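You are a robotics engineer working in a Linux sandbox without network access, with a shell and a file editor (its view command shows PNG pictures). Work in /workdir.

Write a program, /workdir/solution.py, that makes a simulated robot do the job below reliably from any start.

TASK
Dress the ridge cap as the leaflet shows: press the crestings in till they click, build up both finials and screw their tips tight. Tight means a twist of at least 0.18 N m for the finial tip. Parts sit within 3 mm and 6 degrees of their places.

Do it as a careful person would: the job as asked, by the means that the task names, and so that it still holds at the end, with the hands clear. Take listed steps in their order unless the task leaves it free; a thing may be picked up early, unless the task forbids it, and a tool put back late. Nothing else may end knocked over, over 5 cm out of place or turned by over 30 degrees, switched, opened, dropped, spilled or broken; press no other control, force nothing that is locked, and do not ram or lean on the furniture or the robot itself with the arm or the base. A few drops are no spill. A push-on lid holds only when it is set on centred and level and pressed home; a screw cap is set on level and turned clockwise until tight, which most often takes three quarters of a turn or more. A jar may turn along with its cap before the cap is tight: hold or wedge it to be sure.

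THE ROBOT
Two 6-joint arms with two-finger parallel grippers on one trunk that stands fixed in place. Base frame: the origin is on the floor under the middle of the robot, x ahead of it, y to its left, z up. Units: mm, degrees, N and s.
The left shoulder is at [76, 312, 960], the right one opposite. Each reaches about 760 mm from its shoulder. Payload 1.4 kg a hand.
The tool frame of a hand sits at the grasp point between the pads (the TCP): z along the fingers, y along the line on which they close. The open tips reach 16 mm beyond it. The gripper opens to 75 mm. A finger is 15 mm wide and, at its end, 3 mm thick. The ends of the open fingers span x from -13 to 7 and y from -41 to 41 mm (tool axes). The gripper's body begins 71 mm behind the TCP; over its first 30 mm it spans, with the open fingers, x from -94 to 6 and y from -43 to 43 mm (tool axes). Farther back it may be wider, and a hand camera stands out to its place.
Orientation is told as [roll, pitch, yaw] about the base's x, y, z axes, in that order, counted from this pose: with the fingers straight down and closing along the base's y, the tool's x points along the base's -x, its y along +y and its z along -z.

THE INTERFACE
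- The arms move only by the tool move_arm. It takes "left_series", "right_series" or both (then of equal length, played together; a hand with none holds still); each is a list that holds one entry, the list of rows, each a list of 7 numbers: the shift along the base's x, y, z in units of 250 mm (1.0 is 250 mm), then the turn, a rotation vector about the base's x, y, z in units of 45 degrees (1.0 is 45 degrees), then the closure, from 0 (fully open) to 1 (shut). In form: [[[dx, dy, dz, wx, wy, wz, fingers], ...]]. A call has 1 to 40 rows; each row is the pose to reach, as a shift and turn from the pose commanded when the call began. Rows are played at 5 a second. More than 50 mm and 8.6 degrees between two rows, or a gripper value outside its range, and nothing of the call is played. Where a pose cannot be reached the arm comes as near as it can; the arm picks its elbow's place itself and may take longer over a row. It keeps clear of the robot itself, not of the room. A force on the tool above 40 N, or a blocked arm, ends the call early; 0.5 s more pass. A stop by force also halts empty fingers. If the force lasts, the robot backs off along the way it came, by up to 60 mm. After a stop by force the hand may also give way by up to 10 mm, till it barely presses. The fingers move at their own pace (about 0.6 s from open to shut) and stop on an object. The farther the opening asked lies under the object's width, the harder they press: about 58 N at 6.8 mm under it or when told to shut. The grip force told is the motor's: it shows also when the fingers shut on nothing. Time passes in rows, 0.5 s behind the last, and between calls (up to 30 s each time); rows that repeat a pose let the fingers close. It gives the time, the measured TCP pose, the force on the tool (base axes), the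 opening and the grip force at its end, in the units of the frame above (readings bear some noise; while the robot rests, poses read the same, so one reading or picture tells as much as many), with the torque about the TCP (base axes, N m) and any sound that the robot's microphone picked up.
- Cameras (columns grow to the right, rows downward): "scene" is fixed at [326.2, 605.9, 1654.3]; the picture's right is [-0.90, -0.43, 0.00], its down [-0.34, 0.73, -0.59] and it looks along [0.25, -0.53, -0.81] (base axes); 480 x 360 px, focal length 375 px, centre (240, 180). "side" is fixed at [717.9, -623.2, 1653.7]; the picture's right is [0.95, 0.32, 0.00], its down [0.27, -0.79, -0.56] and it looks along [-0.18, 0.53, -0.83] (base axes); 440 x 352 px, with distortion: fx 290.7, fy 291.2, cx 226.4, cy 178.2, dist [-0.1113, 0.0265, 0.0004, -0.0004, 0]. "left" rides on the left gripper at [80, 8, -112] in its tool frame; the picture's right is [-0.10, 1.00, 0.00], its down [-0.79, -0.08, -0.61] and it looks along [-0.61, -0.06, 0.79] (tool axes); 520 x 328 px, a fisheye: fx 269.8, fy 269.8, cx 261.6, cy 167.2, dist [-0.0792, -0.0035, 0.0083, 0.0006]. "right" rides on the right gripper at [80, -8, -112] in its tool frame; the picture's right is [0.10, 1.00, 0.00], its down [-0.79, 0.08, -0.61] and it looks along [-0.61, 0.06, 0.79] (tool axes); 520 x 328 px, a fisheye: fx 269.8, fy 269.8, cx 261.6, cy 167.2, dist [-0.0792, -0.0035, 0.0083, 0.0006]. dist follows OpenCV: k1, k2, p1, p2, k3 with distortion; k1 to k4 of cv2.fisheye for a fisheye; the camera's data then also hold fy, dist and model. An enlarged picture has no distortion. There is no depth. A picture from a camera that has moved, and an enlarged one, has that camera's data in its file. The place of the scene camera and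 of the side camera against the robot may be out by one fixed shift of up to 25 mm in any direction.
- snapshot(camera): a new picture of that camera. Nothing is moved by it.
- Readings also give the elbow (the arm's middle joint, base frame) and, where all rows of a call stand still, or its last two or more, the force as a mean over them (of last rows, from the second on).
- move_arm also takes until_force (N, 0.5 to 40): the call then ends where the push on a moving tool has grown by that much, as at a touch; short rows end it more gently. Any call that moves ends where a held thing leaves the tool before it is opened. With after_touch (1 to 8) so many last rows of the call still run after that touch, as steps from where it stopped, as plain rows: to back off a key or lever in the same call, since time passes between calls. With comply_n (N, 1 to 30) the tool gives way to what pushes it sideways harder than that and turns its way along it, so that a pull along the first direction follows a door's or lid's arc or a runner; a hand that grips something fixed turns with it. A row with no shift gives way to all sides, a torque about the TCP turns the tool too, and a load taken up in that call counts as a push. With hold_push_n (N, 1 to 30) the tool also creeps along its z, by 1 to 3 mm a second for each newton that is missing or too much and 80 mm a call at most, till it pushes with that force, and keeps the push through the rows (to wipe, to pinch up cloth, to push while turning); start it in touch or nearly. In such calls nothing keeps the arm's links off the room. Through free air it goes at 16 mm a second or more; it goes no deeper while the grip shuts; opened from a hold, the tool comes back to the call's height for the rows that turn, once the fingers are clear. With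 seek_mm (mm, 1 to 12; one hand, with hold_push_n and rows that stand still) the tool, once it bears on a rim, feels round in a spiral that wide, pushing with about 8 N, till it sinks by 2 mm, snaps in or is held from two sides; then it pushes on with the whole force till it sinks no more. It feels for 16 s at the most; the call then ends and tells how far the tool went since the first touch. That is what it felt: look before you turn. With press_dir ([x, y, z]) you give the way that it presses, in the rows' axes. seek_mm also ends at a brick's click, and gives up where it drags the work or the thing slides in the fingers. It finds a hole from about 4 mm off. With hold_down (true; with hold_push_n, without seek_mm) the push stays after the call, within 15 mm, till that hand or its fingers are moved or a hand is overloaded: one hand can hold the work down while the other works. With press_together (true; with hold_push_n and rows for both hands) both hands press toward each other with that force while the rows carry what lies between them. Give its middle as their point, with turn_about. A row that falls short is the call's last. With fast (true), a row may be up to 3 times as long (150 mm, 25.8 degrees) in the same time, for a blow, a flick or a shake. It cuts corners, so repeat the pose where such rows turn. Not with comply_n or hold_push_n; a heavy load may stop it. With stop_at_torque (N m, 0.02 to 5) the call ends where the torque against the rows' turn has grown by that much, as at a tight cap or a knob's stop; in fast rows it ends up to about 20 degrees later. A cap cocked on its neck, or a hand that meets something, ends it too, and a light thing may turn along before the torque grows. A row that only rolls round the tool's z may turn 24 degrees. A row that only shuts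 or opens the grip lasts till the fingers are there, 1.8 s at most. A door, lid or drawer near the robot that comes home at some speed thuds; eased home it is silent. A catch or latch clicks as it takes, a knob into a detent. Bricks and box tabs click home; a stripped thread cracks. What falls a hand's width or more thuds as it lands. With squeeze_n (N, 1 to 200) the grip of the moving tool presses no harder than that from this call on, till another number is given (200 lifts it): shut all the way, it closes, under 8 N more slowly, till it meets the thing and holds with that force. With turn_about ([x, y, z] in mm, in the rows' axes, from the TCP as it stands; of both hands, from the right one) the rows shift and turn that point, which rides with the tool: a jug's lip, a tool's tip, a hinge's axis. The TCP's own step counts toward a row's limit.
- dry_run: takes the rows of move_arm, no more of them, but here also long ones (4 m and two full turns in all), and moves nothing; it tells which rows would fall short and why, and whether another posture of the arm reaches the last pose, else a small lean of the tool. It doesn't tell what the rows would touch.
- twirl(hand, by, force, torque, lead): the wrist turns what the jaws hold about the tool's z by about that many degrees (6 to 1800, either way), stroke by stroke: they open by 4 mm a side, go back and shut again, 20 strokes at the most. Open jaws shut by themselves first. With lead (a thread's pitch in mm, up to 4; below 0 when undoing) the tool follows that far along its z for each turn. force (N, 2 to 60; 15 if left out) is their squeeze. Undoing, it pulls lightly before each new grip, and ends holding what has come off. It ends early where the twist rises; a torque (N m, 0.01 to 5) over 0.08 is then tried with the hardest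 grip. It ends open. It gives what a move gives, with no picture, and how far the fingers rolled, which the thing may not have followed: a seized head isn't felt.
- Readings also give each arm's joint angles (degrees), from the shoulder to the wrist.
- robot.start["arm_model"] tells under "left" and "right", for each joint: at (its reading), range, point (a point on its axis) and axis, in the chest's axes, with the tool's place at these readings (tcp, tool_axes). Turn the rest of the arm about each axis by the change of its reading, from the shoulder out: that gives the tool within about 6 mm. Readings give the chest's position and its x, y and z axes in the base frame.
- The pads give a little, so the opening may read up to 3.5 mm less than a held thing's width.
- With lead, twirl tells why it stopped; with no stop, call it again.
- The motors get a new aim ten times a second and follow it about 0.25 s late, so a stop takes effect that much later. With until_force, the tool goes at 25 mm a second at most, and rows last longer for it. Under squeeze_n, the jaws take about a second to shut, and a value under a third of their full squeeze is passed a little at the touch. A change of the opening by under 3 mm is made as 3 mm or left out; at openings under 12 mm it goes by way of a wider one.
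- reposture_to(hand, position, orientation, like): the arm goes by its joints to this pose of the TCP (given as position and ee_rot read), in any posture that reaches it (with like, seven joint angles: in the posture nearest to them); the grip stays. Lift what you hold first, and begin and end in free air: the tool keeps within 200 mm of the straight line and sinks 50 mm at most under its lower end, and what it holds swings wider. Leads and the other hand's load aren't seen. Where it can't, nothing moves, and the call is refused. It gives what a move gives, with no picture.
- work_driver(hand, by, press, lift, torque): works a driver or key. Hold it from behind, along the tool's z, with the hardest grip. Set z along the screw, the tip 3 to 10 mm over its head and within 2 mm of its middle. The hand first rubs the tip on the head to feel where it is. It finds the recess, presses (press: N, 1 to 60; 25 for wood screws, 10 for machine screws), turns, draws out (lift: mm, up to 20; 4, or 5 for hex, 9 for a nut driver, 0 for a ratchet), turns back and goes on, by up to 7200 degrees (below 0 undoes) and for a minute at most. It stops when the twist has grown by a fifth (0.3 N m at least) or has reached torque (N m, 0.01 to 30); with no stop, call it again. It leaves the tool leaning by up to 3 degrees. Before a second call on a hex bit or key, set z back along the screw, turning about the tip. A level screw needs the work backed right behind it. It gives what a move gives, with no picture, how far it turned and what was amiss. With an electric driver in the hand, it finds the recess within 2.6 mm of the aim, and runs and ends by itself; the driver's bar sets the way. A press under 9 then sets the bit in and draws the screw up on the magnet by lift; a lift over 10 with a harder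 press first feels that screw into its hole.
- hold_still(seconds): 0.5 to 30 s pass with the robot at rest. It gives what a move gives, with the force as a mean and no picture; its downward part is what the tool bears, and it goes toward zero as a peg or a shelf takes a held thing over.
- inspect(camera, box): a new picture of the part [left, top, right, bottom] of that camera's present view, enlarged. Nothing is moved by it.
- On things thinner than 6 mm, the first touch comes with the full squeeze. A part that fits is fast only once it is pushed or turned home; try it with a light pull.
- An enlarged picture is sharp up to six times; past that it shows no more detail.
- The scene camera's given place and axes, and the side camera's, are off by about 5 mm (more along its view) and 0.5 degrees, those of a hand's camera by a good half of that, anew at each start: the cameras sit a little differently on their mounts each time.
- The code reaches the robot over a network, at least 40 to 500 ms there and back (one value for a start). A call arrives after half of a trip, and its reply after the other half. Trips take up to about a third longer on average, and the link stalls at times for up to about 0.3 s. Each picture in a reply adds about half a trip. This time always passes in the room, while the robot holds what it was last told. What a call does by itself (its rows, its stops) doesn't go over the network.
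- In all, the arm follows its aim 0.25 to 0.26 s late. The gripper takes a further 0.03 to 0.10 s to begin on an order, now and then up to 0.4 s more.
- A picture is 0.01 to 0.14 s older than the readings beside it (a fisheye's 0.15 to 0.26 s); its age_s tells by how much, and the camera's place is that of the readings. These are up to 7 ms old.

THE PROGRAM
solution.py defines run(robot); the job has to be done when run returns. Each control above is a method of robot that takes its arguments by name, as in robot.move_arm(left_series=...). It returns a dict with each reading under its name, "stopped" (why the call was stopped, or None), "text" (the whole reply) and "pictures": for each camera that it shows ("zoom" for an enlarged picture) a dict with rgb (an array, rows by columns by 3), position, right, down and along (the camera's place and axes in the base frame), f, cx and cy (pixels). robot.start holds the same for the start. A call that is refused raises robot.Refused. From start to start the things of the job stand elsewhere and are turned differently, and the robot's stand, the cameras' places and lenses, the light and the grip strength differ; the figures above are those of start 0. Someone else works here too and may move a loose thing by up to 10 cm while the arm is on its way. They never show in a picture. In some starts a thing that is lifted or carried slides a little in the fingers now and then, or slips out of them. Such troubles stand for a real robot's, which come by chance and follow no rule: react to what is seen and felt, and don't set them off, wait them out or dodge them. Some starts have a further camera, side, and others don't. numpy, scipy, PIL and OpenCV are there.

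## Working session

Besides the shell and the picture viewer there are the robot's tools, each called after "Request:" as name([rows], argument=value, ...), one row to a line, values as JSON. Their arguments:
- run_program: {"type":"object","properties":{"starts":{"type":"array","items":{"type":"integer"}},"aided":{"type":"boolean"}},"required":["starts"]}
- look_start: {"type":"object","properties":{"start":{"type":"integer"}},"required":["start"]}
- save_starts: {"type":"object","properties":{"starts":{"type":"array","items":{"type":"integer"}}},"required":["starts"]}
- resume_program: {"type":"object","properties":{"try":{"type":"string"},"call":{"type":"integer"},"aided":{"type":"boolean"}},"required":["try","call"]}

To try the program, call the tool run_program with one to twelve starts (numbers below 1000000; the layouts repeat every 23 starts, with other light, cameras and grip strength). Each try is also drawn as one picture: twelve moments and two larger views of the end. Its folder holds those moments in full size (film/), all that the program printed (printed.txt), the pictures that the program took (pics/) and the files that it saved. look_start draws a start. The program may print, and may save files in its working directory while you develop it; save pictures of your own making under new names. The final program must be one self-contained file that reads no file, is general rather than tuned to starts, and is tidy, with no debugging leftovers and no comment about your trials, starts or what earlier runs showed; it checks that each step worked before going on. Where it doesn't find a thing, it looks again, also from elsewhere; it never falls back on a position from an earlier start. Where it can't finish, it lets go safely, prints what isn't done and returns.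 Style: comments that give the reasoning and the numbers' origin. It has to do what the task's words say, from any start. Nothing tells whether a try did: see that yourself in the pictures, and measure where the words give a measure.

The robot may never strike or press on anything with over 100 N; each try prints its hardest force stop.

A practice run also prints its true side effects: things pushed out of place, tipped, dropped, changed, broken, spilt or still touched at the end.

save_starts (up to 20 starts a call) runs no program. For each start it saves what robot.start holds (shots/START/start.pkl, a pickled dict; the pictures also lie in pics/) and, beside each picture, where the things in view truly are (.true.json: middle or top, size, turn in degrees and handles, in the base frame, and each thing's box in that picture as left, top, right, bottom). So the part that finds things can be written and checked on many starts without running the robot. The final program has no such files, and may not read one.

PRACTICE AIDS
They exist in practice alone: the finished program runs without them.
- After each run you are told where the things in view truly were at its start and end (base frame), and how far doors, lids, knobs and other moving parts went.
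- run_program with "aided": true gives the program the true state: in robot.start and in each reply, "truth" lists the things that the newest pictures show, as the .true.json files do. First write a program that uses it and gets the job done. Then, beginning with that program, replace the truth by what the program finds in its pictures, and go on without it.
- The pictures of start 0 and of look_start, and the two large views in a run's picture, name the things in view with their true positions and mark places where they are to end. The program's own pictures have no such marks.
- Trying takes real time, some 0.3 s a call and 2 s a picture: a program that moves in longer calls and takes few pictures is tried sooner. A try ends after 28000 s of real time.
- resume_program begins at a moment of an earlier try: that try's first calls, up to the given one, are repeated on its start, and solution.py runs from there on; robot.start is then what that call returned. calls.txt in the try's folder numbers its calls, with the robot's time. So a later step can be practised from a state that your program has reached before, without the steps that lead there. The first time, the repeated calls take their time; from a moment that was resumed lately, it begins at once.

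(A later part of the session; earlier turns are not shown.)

```bash
cd /workdir && ls && wc -l src/*.py tools/*.py && cat build.sh && cat tools/x8.py
```

```text
L
__pycache__
build.sh
pics
runs
shots
solution.py
src
start0
tools
v
     9 src/00_head.py
   167 src/10_geometry.py
   102 src/20_shapes.py
   137 src/30_pictures.py
    70 src/40_belief.py
   253 src/50_arm.py
   184 src/60_eyes.py
    80 src/65_room.py
   201 src/70_survey.py
    78 src/75_plans.py
   134 src/80_skills.py
    33 tools/armfit.py
   114 tools/ba.py
     4 tools/core.py
    42 tools/devbase.py
    16 tools/e1.py
    23 tools/e2.py
    20 tools/e3.py
     6 tools/ed.py
    76 tools/fitfinger.py
   136 tools/geo.py
   132 tools/hooks.py
    33 tools/kin.py
    17 tools/mont.py
     7 tools/offline.py
    13 tools/plot.py
    22 tools/recs.py
    50 tools/shapes0.py
     8 tools/x1.py
    21 tools/x2.py
    15 tools/x3.py
     6 tools/x4.py
    13 tools/x5.py
    10 tools/x6.py
     8 tools/x7.py
    27 tools/x8.py
  2267 total
#!/bin/sh
# usage: build.sh [dev files...]
cd /workdir
if [ $# -gt 0 ]; then (echo "import os; os.environ['OMP_NUM_THREADS']=os.environ['OPENBLAS_NUM_THREADS']='1'"; cat src/*.py tools/hooks.py "$@") > solution.py; else cat src/*.py > solution.py; fi
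python3 -m py_compile solution.py
def run(robot):
  try:
    b = resume(robot, '030_start0', 'turned'); arm = b.arms[0]; place = place_of('tip', 1)
    part = [t for t in b.things if t.kind == 'tip' and t.fitted_to][0]
    def at(bearing, dz=0): return raised(part.at(), dz) @ holding('tip', 62, bearing)
    def arc(a0, a1, step=8): return [at(a) for a in np.linspace(a0, a1, 2 + int(abs(a1 - a0) / step))[1:]]
    arm.go(at(205), step=20); stopped = None
    for k in range(14):
        arm.go(*arc(205, 305), step=100, width=50)
        b.belief.loosen(part.slot, [0, 0, 1.5, 0, 0, 0])
        b.look(arm, (apply(part.at(), (0, 0, 5)), 30)); h = (inverse(b.ridge.at() @ place) @ part.at())[2, 3]
        log('stroke', k, 'h %.2f' % h, tru(part), arm.tool()[:3, 3] - at(305)[:3, 3])
        arm.grip(25.5 if k < 8 else 0)
        arm.go(*arc(305, 205), step=100, free=False, **({} if k < 8 else dict(stop_at_torque=0.25)))
        log('   ', arm.reply['stopped'] or '', 'bearing', heading((inverse(part.at()) @ arm.tool())[:3, 2]), 'F', arm.reply['left_contact_force'], 'M', arm.reply['left_ft_torque'], 'w', arm.width, arm.squeeze, arm.reply['t'])
        if arm.reply['stopped']: break
        arm.grip(50)
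    save(b, 'turned')
    a = heading((inverse(part.at()) @ arm.tool())[:3, 2]) % 360
    if a < 240:
        arm.grip(50); arm.go(*arc(a, 280), step=100); a = 280; b.look(arm); arm.settle(at(a), PAD, (1.5, 1.5, 1.5, 1.5, 1.5, 2), tries=3); arm.grip(0)
    for d in range(2, 40, 2):
        arm.go(at(a - d), step=100, free=False); r = arm.reply; look = robot.snapshot(camera='left'); DEV['truth'] = look['truth']
        log(d, 'lag %.1f' % (heading((inverse(part.at()) @ arm.tool())[:3, 2]) % 360 - (a - d)), 'M', r['left_ft_torque'], 'F', r['left_contact_force'], r['stopped'] or '', arm.aim - arm.q, tru(part)[:60])
        if 'crack' in arm.sounds: break
  except Trouble as e: log('TROUBLE', e)
  finally: dump()
```

```bash
cd /workdir && cat src/00_head.py src/10_geometry.py src/20_shapes.py
```

```text
"""Dresses the ridge cap as its leaflet shows."""

from collections import namedtuple
from itertools import combinations, product

import cv2
import numpy as np
from scipy.spatial import ConvexHull
from scipy.spatial.transform import Rotation

# ---------------------------------------------------------------- geometry

UP = np.array([0.0, 0.0, 1.0])


def unit(v):
    v = np.asarray(v, float)
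    return v / (np.linalg.norm(v, axis=-1, keepdims=True) + 1e-12)


def turn(degrees):
    """The rotation matrix of a rotation vector given in degrees."""
    return cv2.Rodrigues(np.radians(np.asarray(degrees, float)))[0]


def turn_of(R):
    """The rotation vector, in degrees, of a rotation matrix."""
    return Rotation.from_matrix(R[:3, :3]).as_rotvec(degrees=True)


def pose(place=(0, 0, 0), R=np.eye(3)):
    T = np.eye(4)
    T[:3, :3], T[:3, 3] = R, place
    return T


def inverse(T):
    return pose(-T[:3, :3].T @ T[:3, 3], T[:3, :3].T)


def apply(T, points):
    return np.asarray(points, float) @ T[:3, :3].T + T[:3, 3]


def standing(x, y, z, yaw=0.0):
    return pose((x, y, z), turn((0, 0, yaw)))


def raised(T, height):
    return pose((0, 0, height)) @ T


def nudge(six):
    """A small motion (three shifts in mm, three turns in degrees) as a pose."""
    return pose(six[:3], turn(six[3:]))


def between(A, B, share):
    """The pose that lies that share of the straight way from A to B."""
    return pose(A[:3, 3] + share * (B[:3, 3] - A[:3, 3]),
                turn(share * turn_of(B @ inverse(A))) @ A[:3, :3])


def wrap(angle, period=360.0):
    return (angle + period / 2) % period - period / 2


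def heading(v):
    return np.degrees(np.arctan2(v[1], v[0]))


def upright(T):
    return standing(*T[:3, 3], heading(T[:3, 0]))


def angle_between(a, b):
    return np.degrees(np.arccos(np.clip(unit(a) @ unit(b), -1, 1)))


def hand_axes(lean, bearing):
    """Tool axes with the fingers leaning out from straight down toward a bearing."""
    return turn((0, 0, bearing)) @ turn((0, -lean, 0)) @ np.diag([-1.0, 1.0, -1.0])


# A piece is a closed mesh: (corners, triangles).

def loft(rings):
    """Joins rings of equally many corners, counter-clockwise and from the bottom up."""
    rings = np.array(rings, float)
    m, n = rings.shape[:2]
    this = np.arange(m * n).reshape(m, n)
    next_ = np.roll(this, -1, 1)
    triangles = [np.stack([this[:-1], next_[:-1], next_[1:]], -1).reshape(-1, 3),
                 np.stack([this[:-1], next_[1:], this[1:]], -1).reshape(-1, 3),
                 np.c_[np.full(n, m * n), next_[0], this[0]],
                 np.c_[np.full(n, m * n + 1), this[-1], next_[-1]]]
    corners = np.vstack([rings.reshape(-1, 3), rings[0].mean(0), rings[-1].mean(0)])
    return corners, np.vstack(triangles)


def lathe(profile, sides=32):
    """A turned piece from its (radius, height) profile."""
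    a = np.arange(sides) * 2 * np.pi / sides
    return loft([np.c_[r * np.cos(a), r * np.sin(a), np.full(sides, z)] for r, z in profile])


def plate(outline, thickness):
    """A flat piece in the x-z plane from its counter-clockwise outline."""
    return loft([[(x, y, z) for x, z in outline] for y in (thickness / 2, -thickness / 2)])


def block(*levels):
    """A piece from rectangles (x from, x to, y from, y to, z), from the bottom up."""
    return loft([[(x0, y0, z), (x1, y0, z), (x1, y1, z), (x0, y1, z)]
                 for x0, x1, y0, y1, z in levels])


def band(left, right, thickness):
    """A flat strip in the x-z plane between its left and its right border."""
    half = thickness / 2
    return loft([[(a, -half, b), (c, -half, d), (c, half, d), (a, half, b)]
                 for (a, b), (c, d) in zip(left, right)])


def hoop(x, z, inner, outer, thickness, sides=24):
    """A flat ring in the x-z plane."""
    half = thickness / 2
    corners, triangles = lathe([(inner, -half), (outer, -half), (outer, half), (inner, half),
                                (inner, -half)], sides)
    corners = corners[:4 * sides]
    return (np.c_[corners[:, 0] + x, -corners[:, 2], corners[:, 1] + z],
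            triangles[:-2 * sides] % (4 * sides))


def moved(piece, T):
    return apply(T, piece[0]), piece[1]


class Shape:
    """Pieces joined into one mesh that knows its edges.

    tone, for all pieces or for each, is 1 for one that is mostly brighter than what lies behind
    it, -1 for a dark one and 0 for a grey one.
    """

    def __init__(self, pieces, tone=1):
        first = np.cumsum([0] + [len(corners) for corners, _ in pieces])
        self.corners = np.vstack([corners for corners, _ in pieces])
        self.triangles = np.vstack([tri + k for (_, tri), k in zip(pieces, first)])
        t = self.corners[self.triangles]
        self.normals = unit(np.cross(t[:, 1] - t[:, 0], t[:, 2] - t[:, 0]))
        sides = np.stack([self.triangles, np.roll(self.triangles, -1, 1)], -1).reshape(-1, 2)
        sides = np.sort(sides, 1)
        order = np.lexsort(sides.T)
        self.edges = sides[order[::2]]
        self.faces_at = (order // 3).reshape(-1, 2)
        self.tone = np.repeat(np.broadcast_to(tone, len(pieces)), np.diff(first))[self.edges[:, 0]]
        # Flatter folds than this give no step in the shading that could be measured.
        self.creased = self.normals[self.faces_at].prod(1).sum(1) < np.cos(np.radians(28))
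        self.middle = (self.corners.min(0) + self.corners.max(0)) / 2
        self.radius = np.linalg.norm(self.corners - self.middle, axis=1).max()

    def cloud(self, spacing=4.0):
        """Points all over the surface, about that far apart."""
        points = []
        for a, b, c in self.corners[self.triangles]:
            n = 1 + int(max(np.linalg.norm([a - b, b - c, c - a], axis=1)) / spacing)
            i, j = np.tril_indices(n + 1)
            points.append(a + np.outer(i, b - a) / n + np.outer(j, c - b) / n)
        points = np.vstack(points)
        return points[np.unique(points // spacing, axis=0, return_index=True)[1]]

    def facing(self, T):
        """Which triangles face a camera in whose frame the shape stands at T."""
        to_eye = inverse(T)[:3, 3] - self.corners[self.triangles[:, 0]]
        return (to_eye * self.normals).sum(1) > 0

# ---------------------------------------------------------------- the kit and the hand
# Lengths in mm, measured from enlarged pictures. A part's origin is the middle of the face that
# it stands on.

TABLE = 740.0        # only a first guess: each arm's height over the table is measured
RACK_TOP = 20.0      # heights over the table ...
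RIDGE_TOP = 49.3
PLATE_TOP = 7.0      # ... of the plate that carries the rods
ROD_TOP = 177.6
ROD_X = 177.8        # along the ridge from its middle
SLOT_PITCH = 50.0
TENON = 14.0         # how far a cresting reaches below its foot

HEIGHT = dict(hood=54, washer=8, pedestal=36, globe=44, collar=12, tip=79, lily=80, clover=62,
              ring=43)
CRESTINGS = ("lily", "clover", "ring")                                 # from the middle outward
FINIAL = ("hood", "washer", "pedestal", "globe", "collar", "tip")      # from the bottom up


def bored(profile, mouth=7.1):
    """A turned part with the countersunk mouth of its bore on top."""
    top = profile[-1][1]
    return lathe(profile + [(mouth, top), (4.5, top - mouth + 4.4), (4.5, top - mouth + 2)])


def hood_pieces():
    """Half a cone with a straight flat end; +x points to the round side."""
    def level(r, z):
        round_side = [(r * np.cos(a), r * np.sin(a), z) for a in np.radians(np.linspace(-90, 90, 17))]
        return round_side + [(-25.1, r, z), (-25.1, -r, z)]
    return [loft([level(54.9, 0), level(54.9, 5.4), level(15.6, 40.7)]),
            bored([(16.8, 39.7), (16.8, 54)], 4.8)]


def cresting_pieces(kind):
    def mirrored(half):
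        return plate(half + [(-x, z) for x, z in half[::-1]], 5.7)
    pieces = [block((-24, 24, -7, 7, 0), (-24, 24, -7, 7, 6.5))]
    if kind == "ring":
        return pieces + [hoop(0, 24.2, 11.5, 18.5, 5.0)]
    pieces += [mirrored([(12, 6), (4.7, 14.2)]), mirrored([(4.7, 13), (4.7, 30)])]
    if kind == "clover":
        return pieces + [hoop(x, z, 4.9, 11, 5.7) for x, z in ((12, 33.2), (-12, 33.2), (0, 51.2))]
    curl = band([(3.5, 33), (9.5, 46.3), (15.5, 49), (21.5, 46), (23.3, 39.2), (20.8, 33.5)],
                [(8, 33), (12.7, 41.5), (15.2, 43), (16.7, 42.5), (17.8, 38.7), (16.3, 35)], 5.0)
    return pieces + [block((-11, 11, -3.7, 3.7, 27.4), (-11, 11, -3.7, 3.7, 32.8)),
                     mirrored([(3.1, 32.3), (9.1, 44.6), (10.9, 54.9), (8.9, 65.8), (3.1, 80)]),
                     curl, moved(curl, standing(0, 0, 0, 180))]


def ridge_pieces():
    """The ridge cap along x, with its base plate, its two rods and the mouths of its slots."""
    half_round = [(178 + 53.8 * np.cos(a), 53.8 * np.sin(a))
                  for a in np.radians(np.linspace(-90, 90, 17))]
    base = half_round + [(-x, -y) for x, y in half_round]
    pieces = [loft([[(x, y, z) for x, y in base] for z in (0, PLATE_TOP)]),
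              block(*[(-151.8, 151.8, -w, w, z) for w, z in ((55.1, 7), (55.1, 13.6), (17.9, RIDGE_TOP))])]
    rod = lathe([(3.7, 6), (3.7, 166.7), (3.3, 166.9), (3.3, 174.3), (1.9, ROD_TOP)], 16)
    pieces += [moved(rod, standing(x, 0, 0)) for x in (-ROD_X, ROD_X)]
    for x in (np.arange(6) - 2.5) * SLOT_PITCH:
        pieces.append(block(*[(x - 15.3, x + 15.3, -4.3, 4.3, RIDGE_TOP + z) for z in (-1, 0.01)]))
    return pieces


SHAPES = {kind: Shape(cresting_pieces(kind)) for kind in CRESTINGS}
SHAPES.update(
    ridge=Shape(ridge_pieces(), tone=[0, 1, 0, 0] + 6 * [-1]),
    hood=Shape(hood_pieces()),
    washer=Shape([bored([(16.2, 0), (17.1, 0.9), (17.1, 7.1), (16.2, 8)])], tone=-1),
    pedestal=Shape([bored([(24.1, 0), (24.1, 9), (15.8, 15), (12.1, 19.1), (10.5, 29.1), (13.2, 31.8),
                           (13.7, 36)])]),
    globe=Shape([bored([(24.1 * np.cos(a), 22 + 24.1 * np.sin(a))
                        for a in np.linspace(-1, 1, 15) * np.arcsin(22 / 24.1)])]),
    collar=Shape([bored([(14.2, 0), (17.1, 2.6), (17.1, 8.7), (14.2, 12)])]),
    tip=Shape([lathe([(14.1, 0), (14.1, 14.9), (8.6, 19.9), (11.9, 30.4), (3.6, 70.2), (4.7, 73.2),
                      (4.7, 76.9), (3.4, 79)])]))

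# Out of its rack, a cresting also shows its tenon.
LIFTED = {kind: Shape(cresting_pieces(kind) + [block(
    (-12.5, 12.5, -2.5, 2.5, -TENON), (-15, 15, -3.9, 3.9, -10), (-15, 15, -3.9, 3.9, 1))]) for kind in CRESTINGS}

# A finger's cross-sections in the tool's frame, from its root to its end:
# z, x of the upper and the lower edge, y of the pad, y of the back at the lower and the upper edge.
FINGER = np.array([(-66, -84.0, 5.2, 2.7, 28.6, 16), (-47, -50.5, 6.8, 2.2, 22.1, 11),
                   (-28, -39.1, 6.9, 1.2, 14.0, 7), (-12, -29.1, 6.6, 0.9, 7.6, 5),
                   (1, -17.4, 6.4, 0.1, 5.4, 3.5), (8, -11.2, 6.6, 0.1, 4.1, 3),
                   (15.5, -4.5, 6.3, 0.1, 2.9, 2)])


def finger_shape(side, margin=0.0):
    rings = np.array([[(upper - margin, pad - margin, z), (lower + margin, pad - margin, z),
                       (lower + margin, back + margin, z), (upper - margin, thin + margin, z)]
                      for z, upper, lower, pad, back, thin in FINGER])
    rings[-1, :, 2] += margin
    return Shape([loft(rings if side > 0 else rings[:, ::-1] * (1, -1, 1))], tone=-1)


FINGERS = {side: finger_shape(side) for side in (1, -1)}
# As screens the fingers are taken a little larger, so that their edges aren't taken for a part's.
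FINGER_SCREENS = {side: finger_shape(side, 0.8) for side in (1, -1)}
PALM = Shape([block((-94, 8, -62, 62, -101), (-94, 8, -62, 62, -62))])
```

```bash
cd /workdir && cat src/30_pictures.py src/40_belief.py src/50_arm.py
```

```text
# ---------------------------------------------------------------- pictures

class View:
    """One picture with its lens, and the edges in it."""

    def __init__(self, picture):
        self.rgb = picture["rgb"]
        self.size = np.array(self.rgb.shape[1::-1])
        U, _, V = np.linalg.svd(np.column_stack([picture[k] for k in ("right", "down", "along")]))
        self.told_pose = pose(picture["position"], U @ V)
        self.focal = np.array([picture["f"], picture.get("fy", picture["f"])])
        self.centre = np.array([picture["cx"], picture["cy"]]) - 0.5
        self.fisheye = None
        if picture.get("model") == "fisheye":
            self.fisheye = np.r_[picture["dist"][::-1], 1.0]
        # The root evens out the contrast of edges in light and in shade.
        self.image = cv2.GaussianBlur(np.sqrt(self.rgb.astype(np.float32) * 255), (0, 0), 0.8)
        self._edge_maps = {}

    def pixels(self, points):
        """Where points of the camera's frame show in the picture."""
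        across, depth = points[..., :2], points[..., 2:]
        if self.fisheye is None:
            return across / np.maximum(depth, 1e-3) * self.focal + self.centre
        r = np.linalg.norm(across, axis=-1, keepdims=True) + 1e-9
        angle = np.arctan2(r, depth)
        bent = angle * np.polyval(self.fisheye, np.minimum(angle, 1.4) ** 2)
        return across * bent / r * self.focal + self.centre

    def rays(self, pixels):
        """The directions, in the camera's frame, in which pixels of the fisheye look."""
        m = (np.asarray(pixels, float) - self.centre) / self.focal
        angle = bent = np.linalg.norm(m, axis=-1, keepdims=True)
        for _ in range(8):
            angle = bent / np.polyval(self.fisheye, np.minimum(angle, 1.4) ** 2)
        return np.concatenate([unit(m) * np.sin(angle), np.cos(angle)], -1)

    def shows(self, points, margin=3):
        at = self.pixels(points)
        # The fisheye's picture turns black some 60 degrees off its axis.
        return ((at > margin) & (at < self.size - 1 - margin)).all(-1) & (unit(points)[..., 2] > 0.5)

    def edge_offsets(self, at, normals, sign, reach):
        """How far along its normal each point has its likeliest edge, and that edge's strength.

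        sign is 1 where the picture should get darker along the normal, -1 brighter, 0 either.
        """
        steps = np.arange(-reach - 2, reach + 2.1)
        along = normals[:, ::-1] * (-1, 1)
        profile = 0
        for aside in (-2, 0, 2):
            P = ((at + aside * along)[:, None] + steps[:, None] * normals[:, None]).astype(np.float32)
            profile += cv2.remap(self.image, P[..., 0], P[..., 1], cv2.INTER_LINEAR,
                                 borderMode=cv2.BORDER_REPLICATE) / 3
        slope = (profile[:, 2:] - profile[:, :-2]) / 2
        strength = np.sqrt((slope ** 2).mean(2))
        before, here, after = strength[:, :-2], strength[:, 1:-1], strength[:, 2:]
        steps = steps[2:-2]
        peak = np.where((here >= before) & (here > after), here, 0)
        merit = peak / (peak + 2.5) * np.exp(-0.5 * (steps / (0.7 * reach)) ** 2)
        merit *= np.where(slope[:, 1:-1, 2] * sign[:, None] > 0, 0.5, 1)
        best = np.arange(len(at)), merit.argmax(1)
        curve = np.minimum(before[best] - 2 * here[best] + after[best], -1e-6)
        offset = steps[best[1]] + np.clip(0.5 * (before[best] - after[best]) / curve, -0.5, 0.5)
        return offset, peak[best]

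    def edge_maps(self, shrink):
        """How much of an edge there is near each pixel of the picture shrunk by that factor.

        Maps 0 to 15 are for the ways in which it may get brighter, 16 to 23 for edges of either
        sign. The mean over all ways is taken off, so that clutter earns nothing.
        """
        if shrink not in self._edge_maps:
            small = cv2.resize(self.image, None, fx=1 / shrink, fy=1 / shrink,
                               interpolation=cv2.INTER_AREA).min(2)
            gx, gy = cv2.Sobel(small, cv2.CV_32F, 1, 0) / 8, cv2.Sobel(small, cv2.CV_32F, 0, 1) / 8
            size = np.hypot(gx, gy) + 1e-3
            maps = []
            for a in np.arange(16, dtype=np.float32) * np.float32(np.pi / 8):
                m = size / (size + 4) * np.maximum((gx * np.cos(a) + gy * np.sin(a)) / size, 0) ** 6
                maps.append(cv2.GaussianBlur(cv2.dilate(m, np.ones((3, 3))), (0, 0), 1))
            maps = np.array(maps)
            opposite = np.roll(maps, 8, 0)
            maps = np.concatenate([np.maximum(maps, 0.5 * opposite),
                                   0.7 * np.maximum(maps, opposite)[:8]]) - maps.mean(0)
            maps[:, [0, -1]] = maps[:, :, [0, -1]] = 0
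            self._edge_maps[shrink] = maps
        return self._edge_maps[shrink]


def hidden(points, solids):
    """Which points of the camera's frame lie behind any of the solids (shape, pose)."""
    result = np.zeros(len(points), bool)
    distance = np.linalg.norm(points, axis=1)
    rays = points / distance[:, None]
    for shape, T in solids:
        middle = apply(T, shape.middle)
        near = np.nonzero(~result & (np.linalg.norm(np.cross(rays, middle), axis=1) < shape.radius))[0]
        if len(near):
            t = apply(T, shape.corners)[shape.triangles[shape.facing(T)]]
            walls = np.cross(t, np.roll(t, -1, 1))
            a, b, c = (rays[near] @ walls[:, k].T for k in range(3))
            i, j = np.nonzero((a <= 0) & (b <= 0) & (c <= 0))
            depth = (walls[j, 0] * t[j, 2]).sum(1) / (a[i, j] + b[i, j] + c[i, j] - 1e-12)
            result[near[i[(depth > 0) & (depth < distance[near[i]] - 0.6)]]] = True
    return result


Contour = namedtuple("Contour", "own points at normals rim sign")


def contour(view, shape, T, others=(), most=300):
    """Points on the outline and the creases of a shape, as far as the view should show them.

    They come in the shape's own frame, in the camera's and in pixels, with outward normals.
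    """
    front = shape.facing(T)[shape.faces_at]
    rim = front[:, 0] != front[:, 1]
    edges = np.nonzero(rim | (shape.creased & front[:, 0]))[0]
    A, B = (apply(T, shape.corners[shape.edges[edges, k]]) for k in (0, 1))
    length = np.linalg.norm(unit(A) - unit(B), axis=1) * view.focal[0]
    ends = np.cumsum(length)
    stations = np.arange(2, ends[-1], 4.0)
    i = np.searchsorted(ends, stations)
    points = B[i] + (A - B)[i] * ((ends[i] - stations) / length[i])[:, None]
    keep = np.nonzero(view.shows(points))[0]
    keep = keep[::1 + len(keep) // (2 * most)]
    keep = keep[~hidden(points[keep], [*others, (shape, T)])]
    i, points = i[keep], points[keep]
    at = view.pixels(points)
    normals = unit(view.pixels(points + 0.01 * unit(B - A)[i]) - at)[:, ::-1] * (1, -1)
    outward = shape.normals[shape.faces_at[edges[i]]].sum(1) @ T[:3, :3].T
    flip = (normals * (view.pixels(points + 0.01 * outward) - at)).sum(1) < 0
    normals[flip] *= -1
    return Contour(apply(inverse(T), points), points, at, normals, rim[edges[i]],
                   (rim * shape.tone)[edges[i]])

# ---------------------------------------------------------------- what is believed

class Belief:
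    """One Gaussian over all that is known only roughly: the arms' errors and the things' poses.

    Every picture ties the arm that took it to the things in it, so each sharpens the other.
    """

    def __init__(self):
        self.mean, self.cov = np.zeros(0), np.zeros((0, 0))

    def add(self, sigma, mean=0.0):
        slot = np.arange(len(sigma)) + len(self.mean)
        self.mean, self.cov = np.pad(self.mean, (0, len(slot))), np.pad(self.cov, (0, len(slot)))
        self.reset(slot, sigma, mean)
        return slot

    def reset(self, slot, sigma, mean=0.0):
        self.mean[slot] = mean
        self.cov[slot], self.cov[:, slot] = 0, 0
        self.loosen(slot, sigma)

    def loosen(self, slot, sigma):
        self.cov[slot, slot] += np.square(sigma)

    def fade(self, slot, sigma, kept):
        """Lets errors that wander within sigma keep only that share of their value."""
        self.mean[slot] *= kept
        self.cov[slot] *= np.reshape(kept, (-1, 1))
        self.cov[:, slot] *= kept
        self.loosen(slot, sigma * np.sqrt(1 - np.square(kept)))


class Thing:
    """A part or the ridge. Its pose is kept in the room's frame, or in that of the hand that holds
    it, or in that of the ridge once it is fitted to it."""

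    def __init__(self, belief):
        self.belief, self.slot = belief, belief.add(np.ones(6))
        self.kind, self.guess, self.holder, self.fitted_to = None, np.eye(4), None, None

    @property
    def shape(self):
        return (LIFTED if self.holder and self.kind in LIFTED else SHAPES)[self.kind]

    @property
    def loose(self):
        return not self.holder and not self.fitted_to and self.kind != "ridge"

    def put(self, T, shift, rise, tilt, yaw, holder=None, fitted_to=None):
        """Starts afresh from that pose, with these doubts (mm and degrees)."""
        self.guess, self.holder, self.fitted_to = T, holder, fitted_to
        self.belief.reset(self.slot, self.doubts(shift, rise, tilt, yaw))

    def doubts(self, shift, rise, tilt, yaw):
        turned = self.kind in FINIAL[1:]
        return np.array([shift, shift, rise, tilt, tilt, 0.01 if turned else yaw])

    def at(self, mean=None):
        """The pose in the room or, while it is held, in the hand."""
        T = self.guess @ nudge((self.belief.mean if mean is None else mean)[self.slot])
        return self.fitted_to.at(mean) @ T if self.fitted_to else T

    def in_room(self):
        return self.holder.tool() @ self.at() if self.holder else self.at()

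    def spot(self, margin=12):
        """Its middle in the room, and how far round that a picture of it should reach."""
        return apply(self.in_room(), self.shape.middle), self.shape.radius + margin

# ---------------------------------------------------------------- an arm

JOINTS = [0, 1, 3, 4, 5, 6]      # the third of the seven readings belongs to no joint
OPEN = 75.0

# Measured on the arms: how many degrees the aim must lead a joint before friction lets it move,
# and how many N m each further degree puts on it.
FRICTION_LEAD = np.array([0.42, 1.6, 0.95, 1.1, 0.8, 0.8])
STIFFNESS = np.array([1.35, 1.35, 1.35, 0.18, 0.18, 0.18])
# What is left of a joint's error, in degrees, once its offset, sag and play are accounted for.
WANDER = np.array([0.12, 0.12, 0.15, 0.2, 0.2, 0.2])
# How far a joint may come to rest off its goal, and how far it turns to take up its play.
JITTER = np.array([0.1, 0.25, 0.3, 0.35, 0.16, 0.14])
BACKLASH = 0.3
SWAY = np.full(3, 0.5)           # the same for the trunk, in mm


class Arm:
    """Moves one arm by its joints, against their friction, and knows where the hand truly is.

    Joint angles are always those that the motors read. Poses are true ones in the room.
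    """

    def __init__(self, robot, name, belief):
        self.robot, self.name, self.belief = robot, name, belief
        self.side = 1 if name == "left" else -1
        start = robot.start
        model = start["arm_model"][name]
        chest = pose(start["chest position"], np.transpose(start["chest axes"]))
        self.zero = np.array(model["at"])[JOINTS]
        self.limits = np.array(model["range"])[JOINTS].T
        self.points = apply(chest, model["point"])[JOINTS]
        self.axes = unit(np.array(model["axis"])[JOINTS] @ chest[:3, :3].T)
        tool_axes = Rotation.from_matrix(np.transpose(model["tool_axes"])).as_matrix()
        self.zero_pose = chest @ pose(model["tcp"], tool_axes)

        self.offset = belief.add([1, 1, 1, 2.5, 2.5, 2.5])              # degrees
        # Degrees per N m of weight, and degrees by which a link trails its motor.
        self.sag = belief.add([0.01, 0.1, 0.1, 0.3, 0.3, 0.01], [0, 0, 0, 0.4, 0.3, 0])
        self.play = belief.add([0.04, 0.03, 0.03, 0.06, 0.08, 0.08], [-0.1, 0, 0, -0.08, -0.15, -0.13])
        self.wander = belief.add(WANDER)
        self.base = belief.add([2, 2, 6])                               # mm
        self.sway = belief.add(SWAY)
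        self.mount = belief.add([3, 3, 3, 0.3, 0.3, 0.3])               # the camera on the hand

        self.q, self.way = self.zero, np.zeros(6)
        self.note(start)
        self.told_mount = inverse(self.told_pose(start)) @ View(start["pictures"][name]).told_pose
        self.aim = self.q
        self.lead, self.droop = FRICTION_LEAD, np.zeros(6)
        self.closure, self.held, self.unseen = 0.0, None, np.zeros(6)

    # ------------------------------------------------------------ kinematics

    def chain(self, q):
        """The tool's pose, and each joint's point and axis, of a faultless arm."""
        R, t = np.eye(3), np.zeros(3)
        points, axes = np.empty((6, 3)), np.empty((6, 3))
        for j in range(6):
            points[j], axes[j] = R @ self.points[j] + t, R @ self.axes[j]
            R = R @ turn(self.axes[j] * (q[j] - self.zero[j]))
            t = points[j] - R @ self.points[j]
        return pose(t, R) @ self.zero_pose, points, axes

    def rates(self, q):
        """The tool's pose, and its shift (mm) and turn (degrees) per degree of each joint."""
        T, points, axes = self.chain(q)
        return T, np.vstack([np.radians(np.cross(axes, T[:3, 3] - points)).T, axes.T])

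    def solve(self, goal, q):
        """The faultless arm's angles for a pose, from q on, and by how many mm they miss it."""
        weight = np.array([1, 1, 1, 3, 3, 3])      # a degree counts as 3 mm
        for _ in range(40):
            T, J = self.rates(q)
            miss = weight * np.r_[goal[:3, 3] - T[:3, 3], turn_of(goal @ inverse(T))]
            if np.linalg.norm(miss) < 0.02:
                break
            J = J * weight[:, None]
            step = np.linalg.solve(J.T @ J + 0.003 * np.eye(6), J.T @ miss)
            q, before = np.clip(q + step * min(1, 20 / np.abs(step).max()), *self.limits), q
            if np.abs(q - before).max() < 0.001:
                break
        return q, np.linalg.norm(miss)

    def weight_torques(self, q):
        """Roughly what the arm's own weight puts on each joint, in N m."""
        T, points, axes = self.chain(q)
        places, newtons = np.vstack([points[2:], apply(T, (-40, 0, -90))]), [12, 9, 4, 4, 7]
        return np.array([sum(w * np.cross(p - points[j], -UP) @ axes[j] for w, p in
                             list(zip(newtons, places))[max(j - 1, 0):]) for j in range(6)]) / 1000

    def errors(self, torques, mean):
        return (mean[self.offset] + mean[self.sag] * torques + mean[self.play] * self.way
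                + mean[self.wander])

    def true_chain(self, q, mean, torques=None):
        torques = self.weight_torques(q) if torques is None else torques
        T, points, axes = self.chain(q + self.errors(torques, mean))
        shift = mean[self.base] + mean[self.sway]
        return pose(shift) @ T, points + shift, axes

    def tool(self, q=None):
        """Where the hand truly is, or would be at these readings."""
        return self.true_chain(self.q if q is None else q, self.belief.mean)[0]

    def joints_for(self, goal, near=None):
        """The readings at which the hand truly has that pose, and how far they miss it."""
        mean = self.belief.mean
        true, miss = self.solve(pose(-mean[self.base] - mean[self.sway]) @ goal,
                                self.q if near is None else near)
        return true - self.errors(self.weight_torques(true - mean[self.offset]), mean), miss

    def room_in_joints(self, q):
        """Degrees to the nearest joint limit."""
        return min((q - self.limits[0]).min(), (self.limits[1] - q).min())

    # ------------------------------------------------------------ readings

    def told_pose(self, reply):
        R = Rotation.from_euler("xyz", reply[self.name + "_ee_rot"], degrees=True).as_matrix()
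        return pose(reply[self.name + "_position"], R @ hand_axes(0, 0))

    def note(self, reply):
        self.reply = reply
        self.width = reply[self.name + "_grip_width"]
        self.squeeze = reply[self.name + "_grasp_force"]
        self.note_pose(self.told_pose(reply), np.array(reply[self.name + "_joint angles"])[JOINTS])

    def note_pose(self, told, near):
        # The pose is told in finer steps than the angles are, so they are taken from it.
        self.q = self.solve(told, near)[0]

    # ------------------------------------------------------------ moving

    def send(self, aims, closures, **options):
        """Plays joint aims, with rows put in where a step is longer than a row may be."""
        aims = np.clip(aims, self.limits[0] + 0.5, self.limits[1] - 0.5)
        poses, grips = [self.chain(self.aim)[0]], [self.closure]
        stride = 3 if options.get("fast") else 1
        for aim, closure in zip(aims, closures):
            A, B = poses[-1], self.chain(aim)[0]
            n = 1 + int(max(np.linalg.norm(B[:3, 3] - A[:3, 3]) / 48,
                            np.linalg.norm(turn_of(B @ inverse(A))) / 8.3) / stride)
            poses += [between(A, B, k / n) for k in range(1, n + 1)]
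            grips += [closure] * n
        before, self.sounds = self.q, ""
        for first in range(0, len(poses) - 1, 40):
            A = poses[first]
            rows = [[*(B[:3, 3] - A[:3, 3]) / 250, *turn_of(B @ inverse(A)) / 45, grip]
                    for B, grip in list(zip(poses, grips))[first + 1:first + 41]]
            reply = self.robot.move_arm(**{self.name + "_series": [np.array(rows).tolist()]}, **options)
            self.note(reply)
            self.sounds += reply.get("heard", "")
            done = not reply["stopped"] and not any("out of reach" in key for key in reply)
            if not done:
                break
        # After a stop the robot takes the pose that it measures as its new aim.
        self.aim = aims[-1] if done else self.q
        self.closure = closures[-1]
        self.unseen += np.abs(self.q - before)
        return done

    def sync(self):
        """Makes the robot's aim known: rows only ever tell it how to change."""
        self.aim = self.q
        self.note(self.robot.reposture_to(
            hand=self.name, position=list(self.reply[self.name + "_position"]),
            orientation=list(self.reply[self.name + "_ee_rot"]),
            like=list(self.reply[self.name + "_joint angles"])))

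    def follow(self, path, width=None, free=True, push=None, **options):
        """Takes the joints through a list of angles, each aim led on by what friction holds back.

        A joint that is to stand still gets no lead, so its friction holds it. With push the aims
        are set off by what the joints need to put that force on the tool. In free air the leads
        are learnt from where the joints come to rest.
        """
        before = at = self.q
        aims, way = [], np.zeros(6)
        for q in path:
            moves = np.abs(q - at) > 0.04
            way, at = np.where(moves, np.sign(q - at), way), np.where(moves, q, at)
            aims.append(q + self.droop + way * self.lead)
            if push is not None:
                aims[-1] = aims[-1] + self.yield_under(push, q)
        closure = self.closure if width is None else 1 - np.clip(width / OPEN, 0, 1)
        done = self.send(aims + aims[-1:], [closure] * (len(aims) + 1), **options)
        for step in np.diff([before, *(path if len(path) > 1 else [self.q])], axis=0):
            self.way = np.clip(self.way + 2 * step / BACKLASH, -1, 1)
        if done and free:
            short = np.clip(way * (path[-1] - self.q), -1, 1)
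            # A joint that didn't move at all may need much more than it fell short by.
            short += 0.2 * FRICTION_LEAD * (way != 0) * (np.abs(self.q - before) < 0.06)
            self.droop = np.clip(self.droop + 0.2 * way * short, -FRICTION_LEAD, FRICTION_LEAD)
            self.lead = np.clip(self.lead + 0.3 * short, 0.6 * FRICTION_LEAD, 1.6 * FRICTION_LEAD)
        return done

    def rest(self):
        """Takes the lead off the aims, so that the joints stop creeping, and waits a little:
        a picture shows the room as it was a quarter of a second before."""
        if np.abs(self.aim - self.q - self.droop).max() > 0.3:
            self.send([self.q + self.droop] * 2, [self.closure] * 2)

    def off_by(self, goal, point, tolerance):
        """How a point of the hand misses its place at the goal, in shares of the tolerances
        (three shifts, three turns), and how each joint changes that."""
        T = self.tool()
        J = self.rates(self.q)[1]
        J[:3] += np.radians(np.cross(J[3:].T, T[:3, :3] @ point)).T
        miss = np.r_[apply(goal, point) - apply(T, point), turn_of(goal @ inverse(T))]
        return miss / tolerance, J / np.reshape(tolerance, (6, 1))

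    def settle(self, goal, point, tolerance, tries=10):
        """Nudges the joints till the readings put a point of the hand at its place.

        Every joint that is moved comes to rest a little off, so only those are moved that gain
        more than that. Returns the largest miss, as a share of its tolerance.
        """
        for _ in range(tries):
            miss, J = self.off_by(goal, point, tolerance)
            if np.abs(miss).max() < 1:
                break
            choices = []
            for joints in (list(c) for n in range(1, 7) for c in combinations(range(6), n)):
                step, A = np.zeros(6), J[:, joints]
                step[joints] = np.linalg.solve(A.T @ A + 0.05 * np.eye(len(joints)), A.T @ miss)
                risk = 0.2 * np.square(A * JITTER[joints]).sum() + 0.05 * step @ step
                choices.append((np.square(miss - J @ step).sum() + risk, step))
            self.follow([self.q + min(choices, key=lambda choice: choice[0])[1]])
        return np.abs(self.off_by(goal, point, tolerance)[0]).max()

    def yield_under(self, force, q):
        """By how many degrees the joints' aims must lie ahead for the tool to put out that force."""
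        return np.degrees(self.rates(q)[1][:3].T @ force) / 1000 / STIFFNESS

    def line(self, goals, step=25.0):
        """Joint angles along straight lines through the poses, at about step mm a row."""
        path, A = [self.q], self.tool()
        for B in goals:
            length = max(np.linalg.norm(B[:3, 3] - A[:3, 3]), 5 * np.linalg.norm(turn_of(B @ inverse(A))))
            n = 1 + int(length / step)
            for k in range(1, n + 1):
                path.append(self.joints_for(between(A, B, k / n), path[-1])[0])
            A = B
        return path[1:]

    def go(self, *goals, step=25.0, **options):
        return self.follow(self.line(goals, step), **options)

    def grip(self, width, **options):
        """Sets the fingers and waits for them, with the arm's aim as it is."""
        self.send([self.aim] * 5, [1 - np.clip(width / OPEN, 0, 1)] * 5, **options)
```

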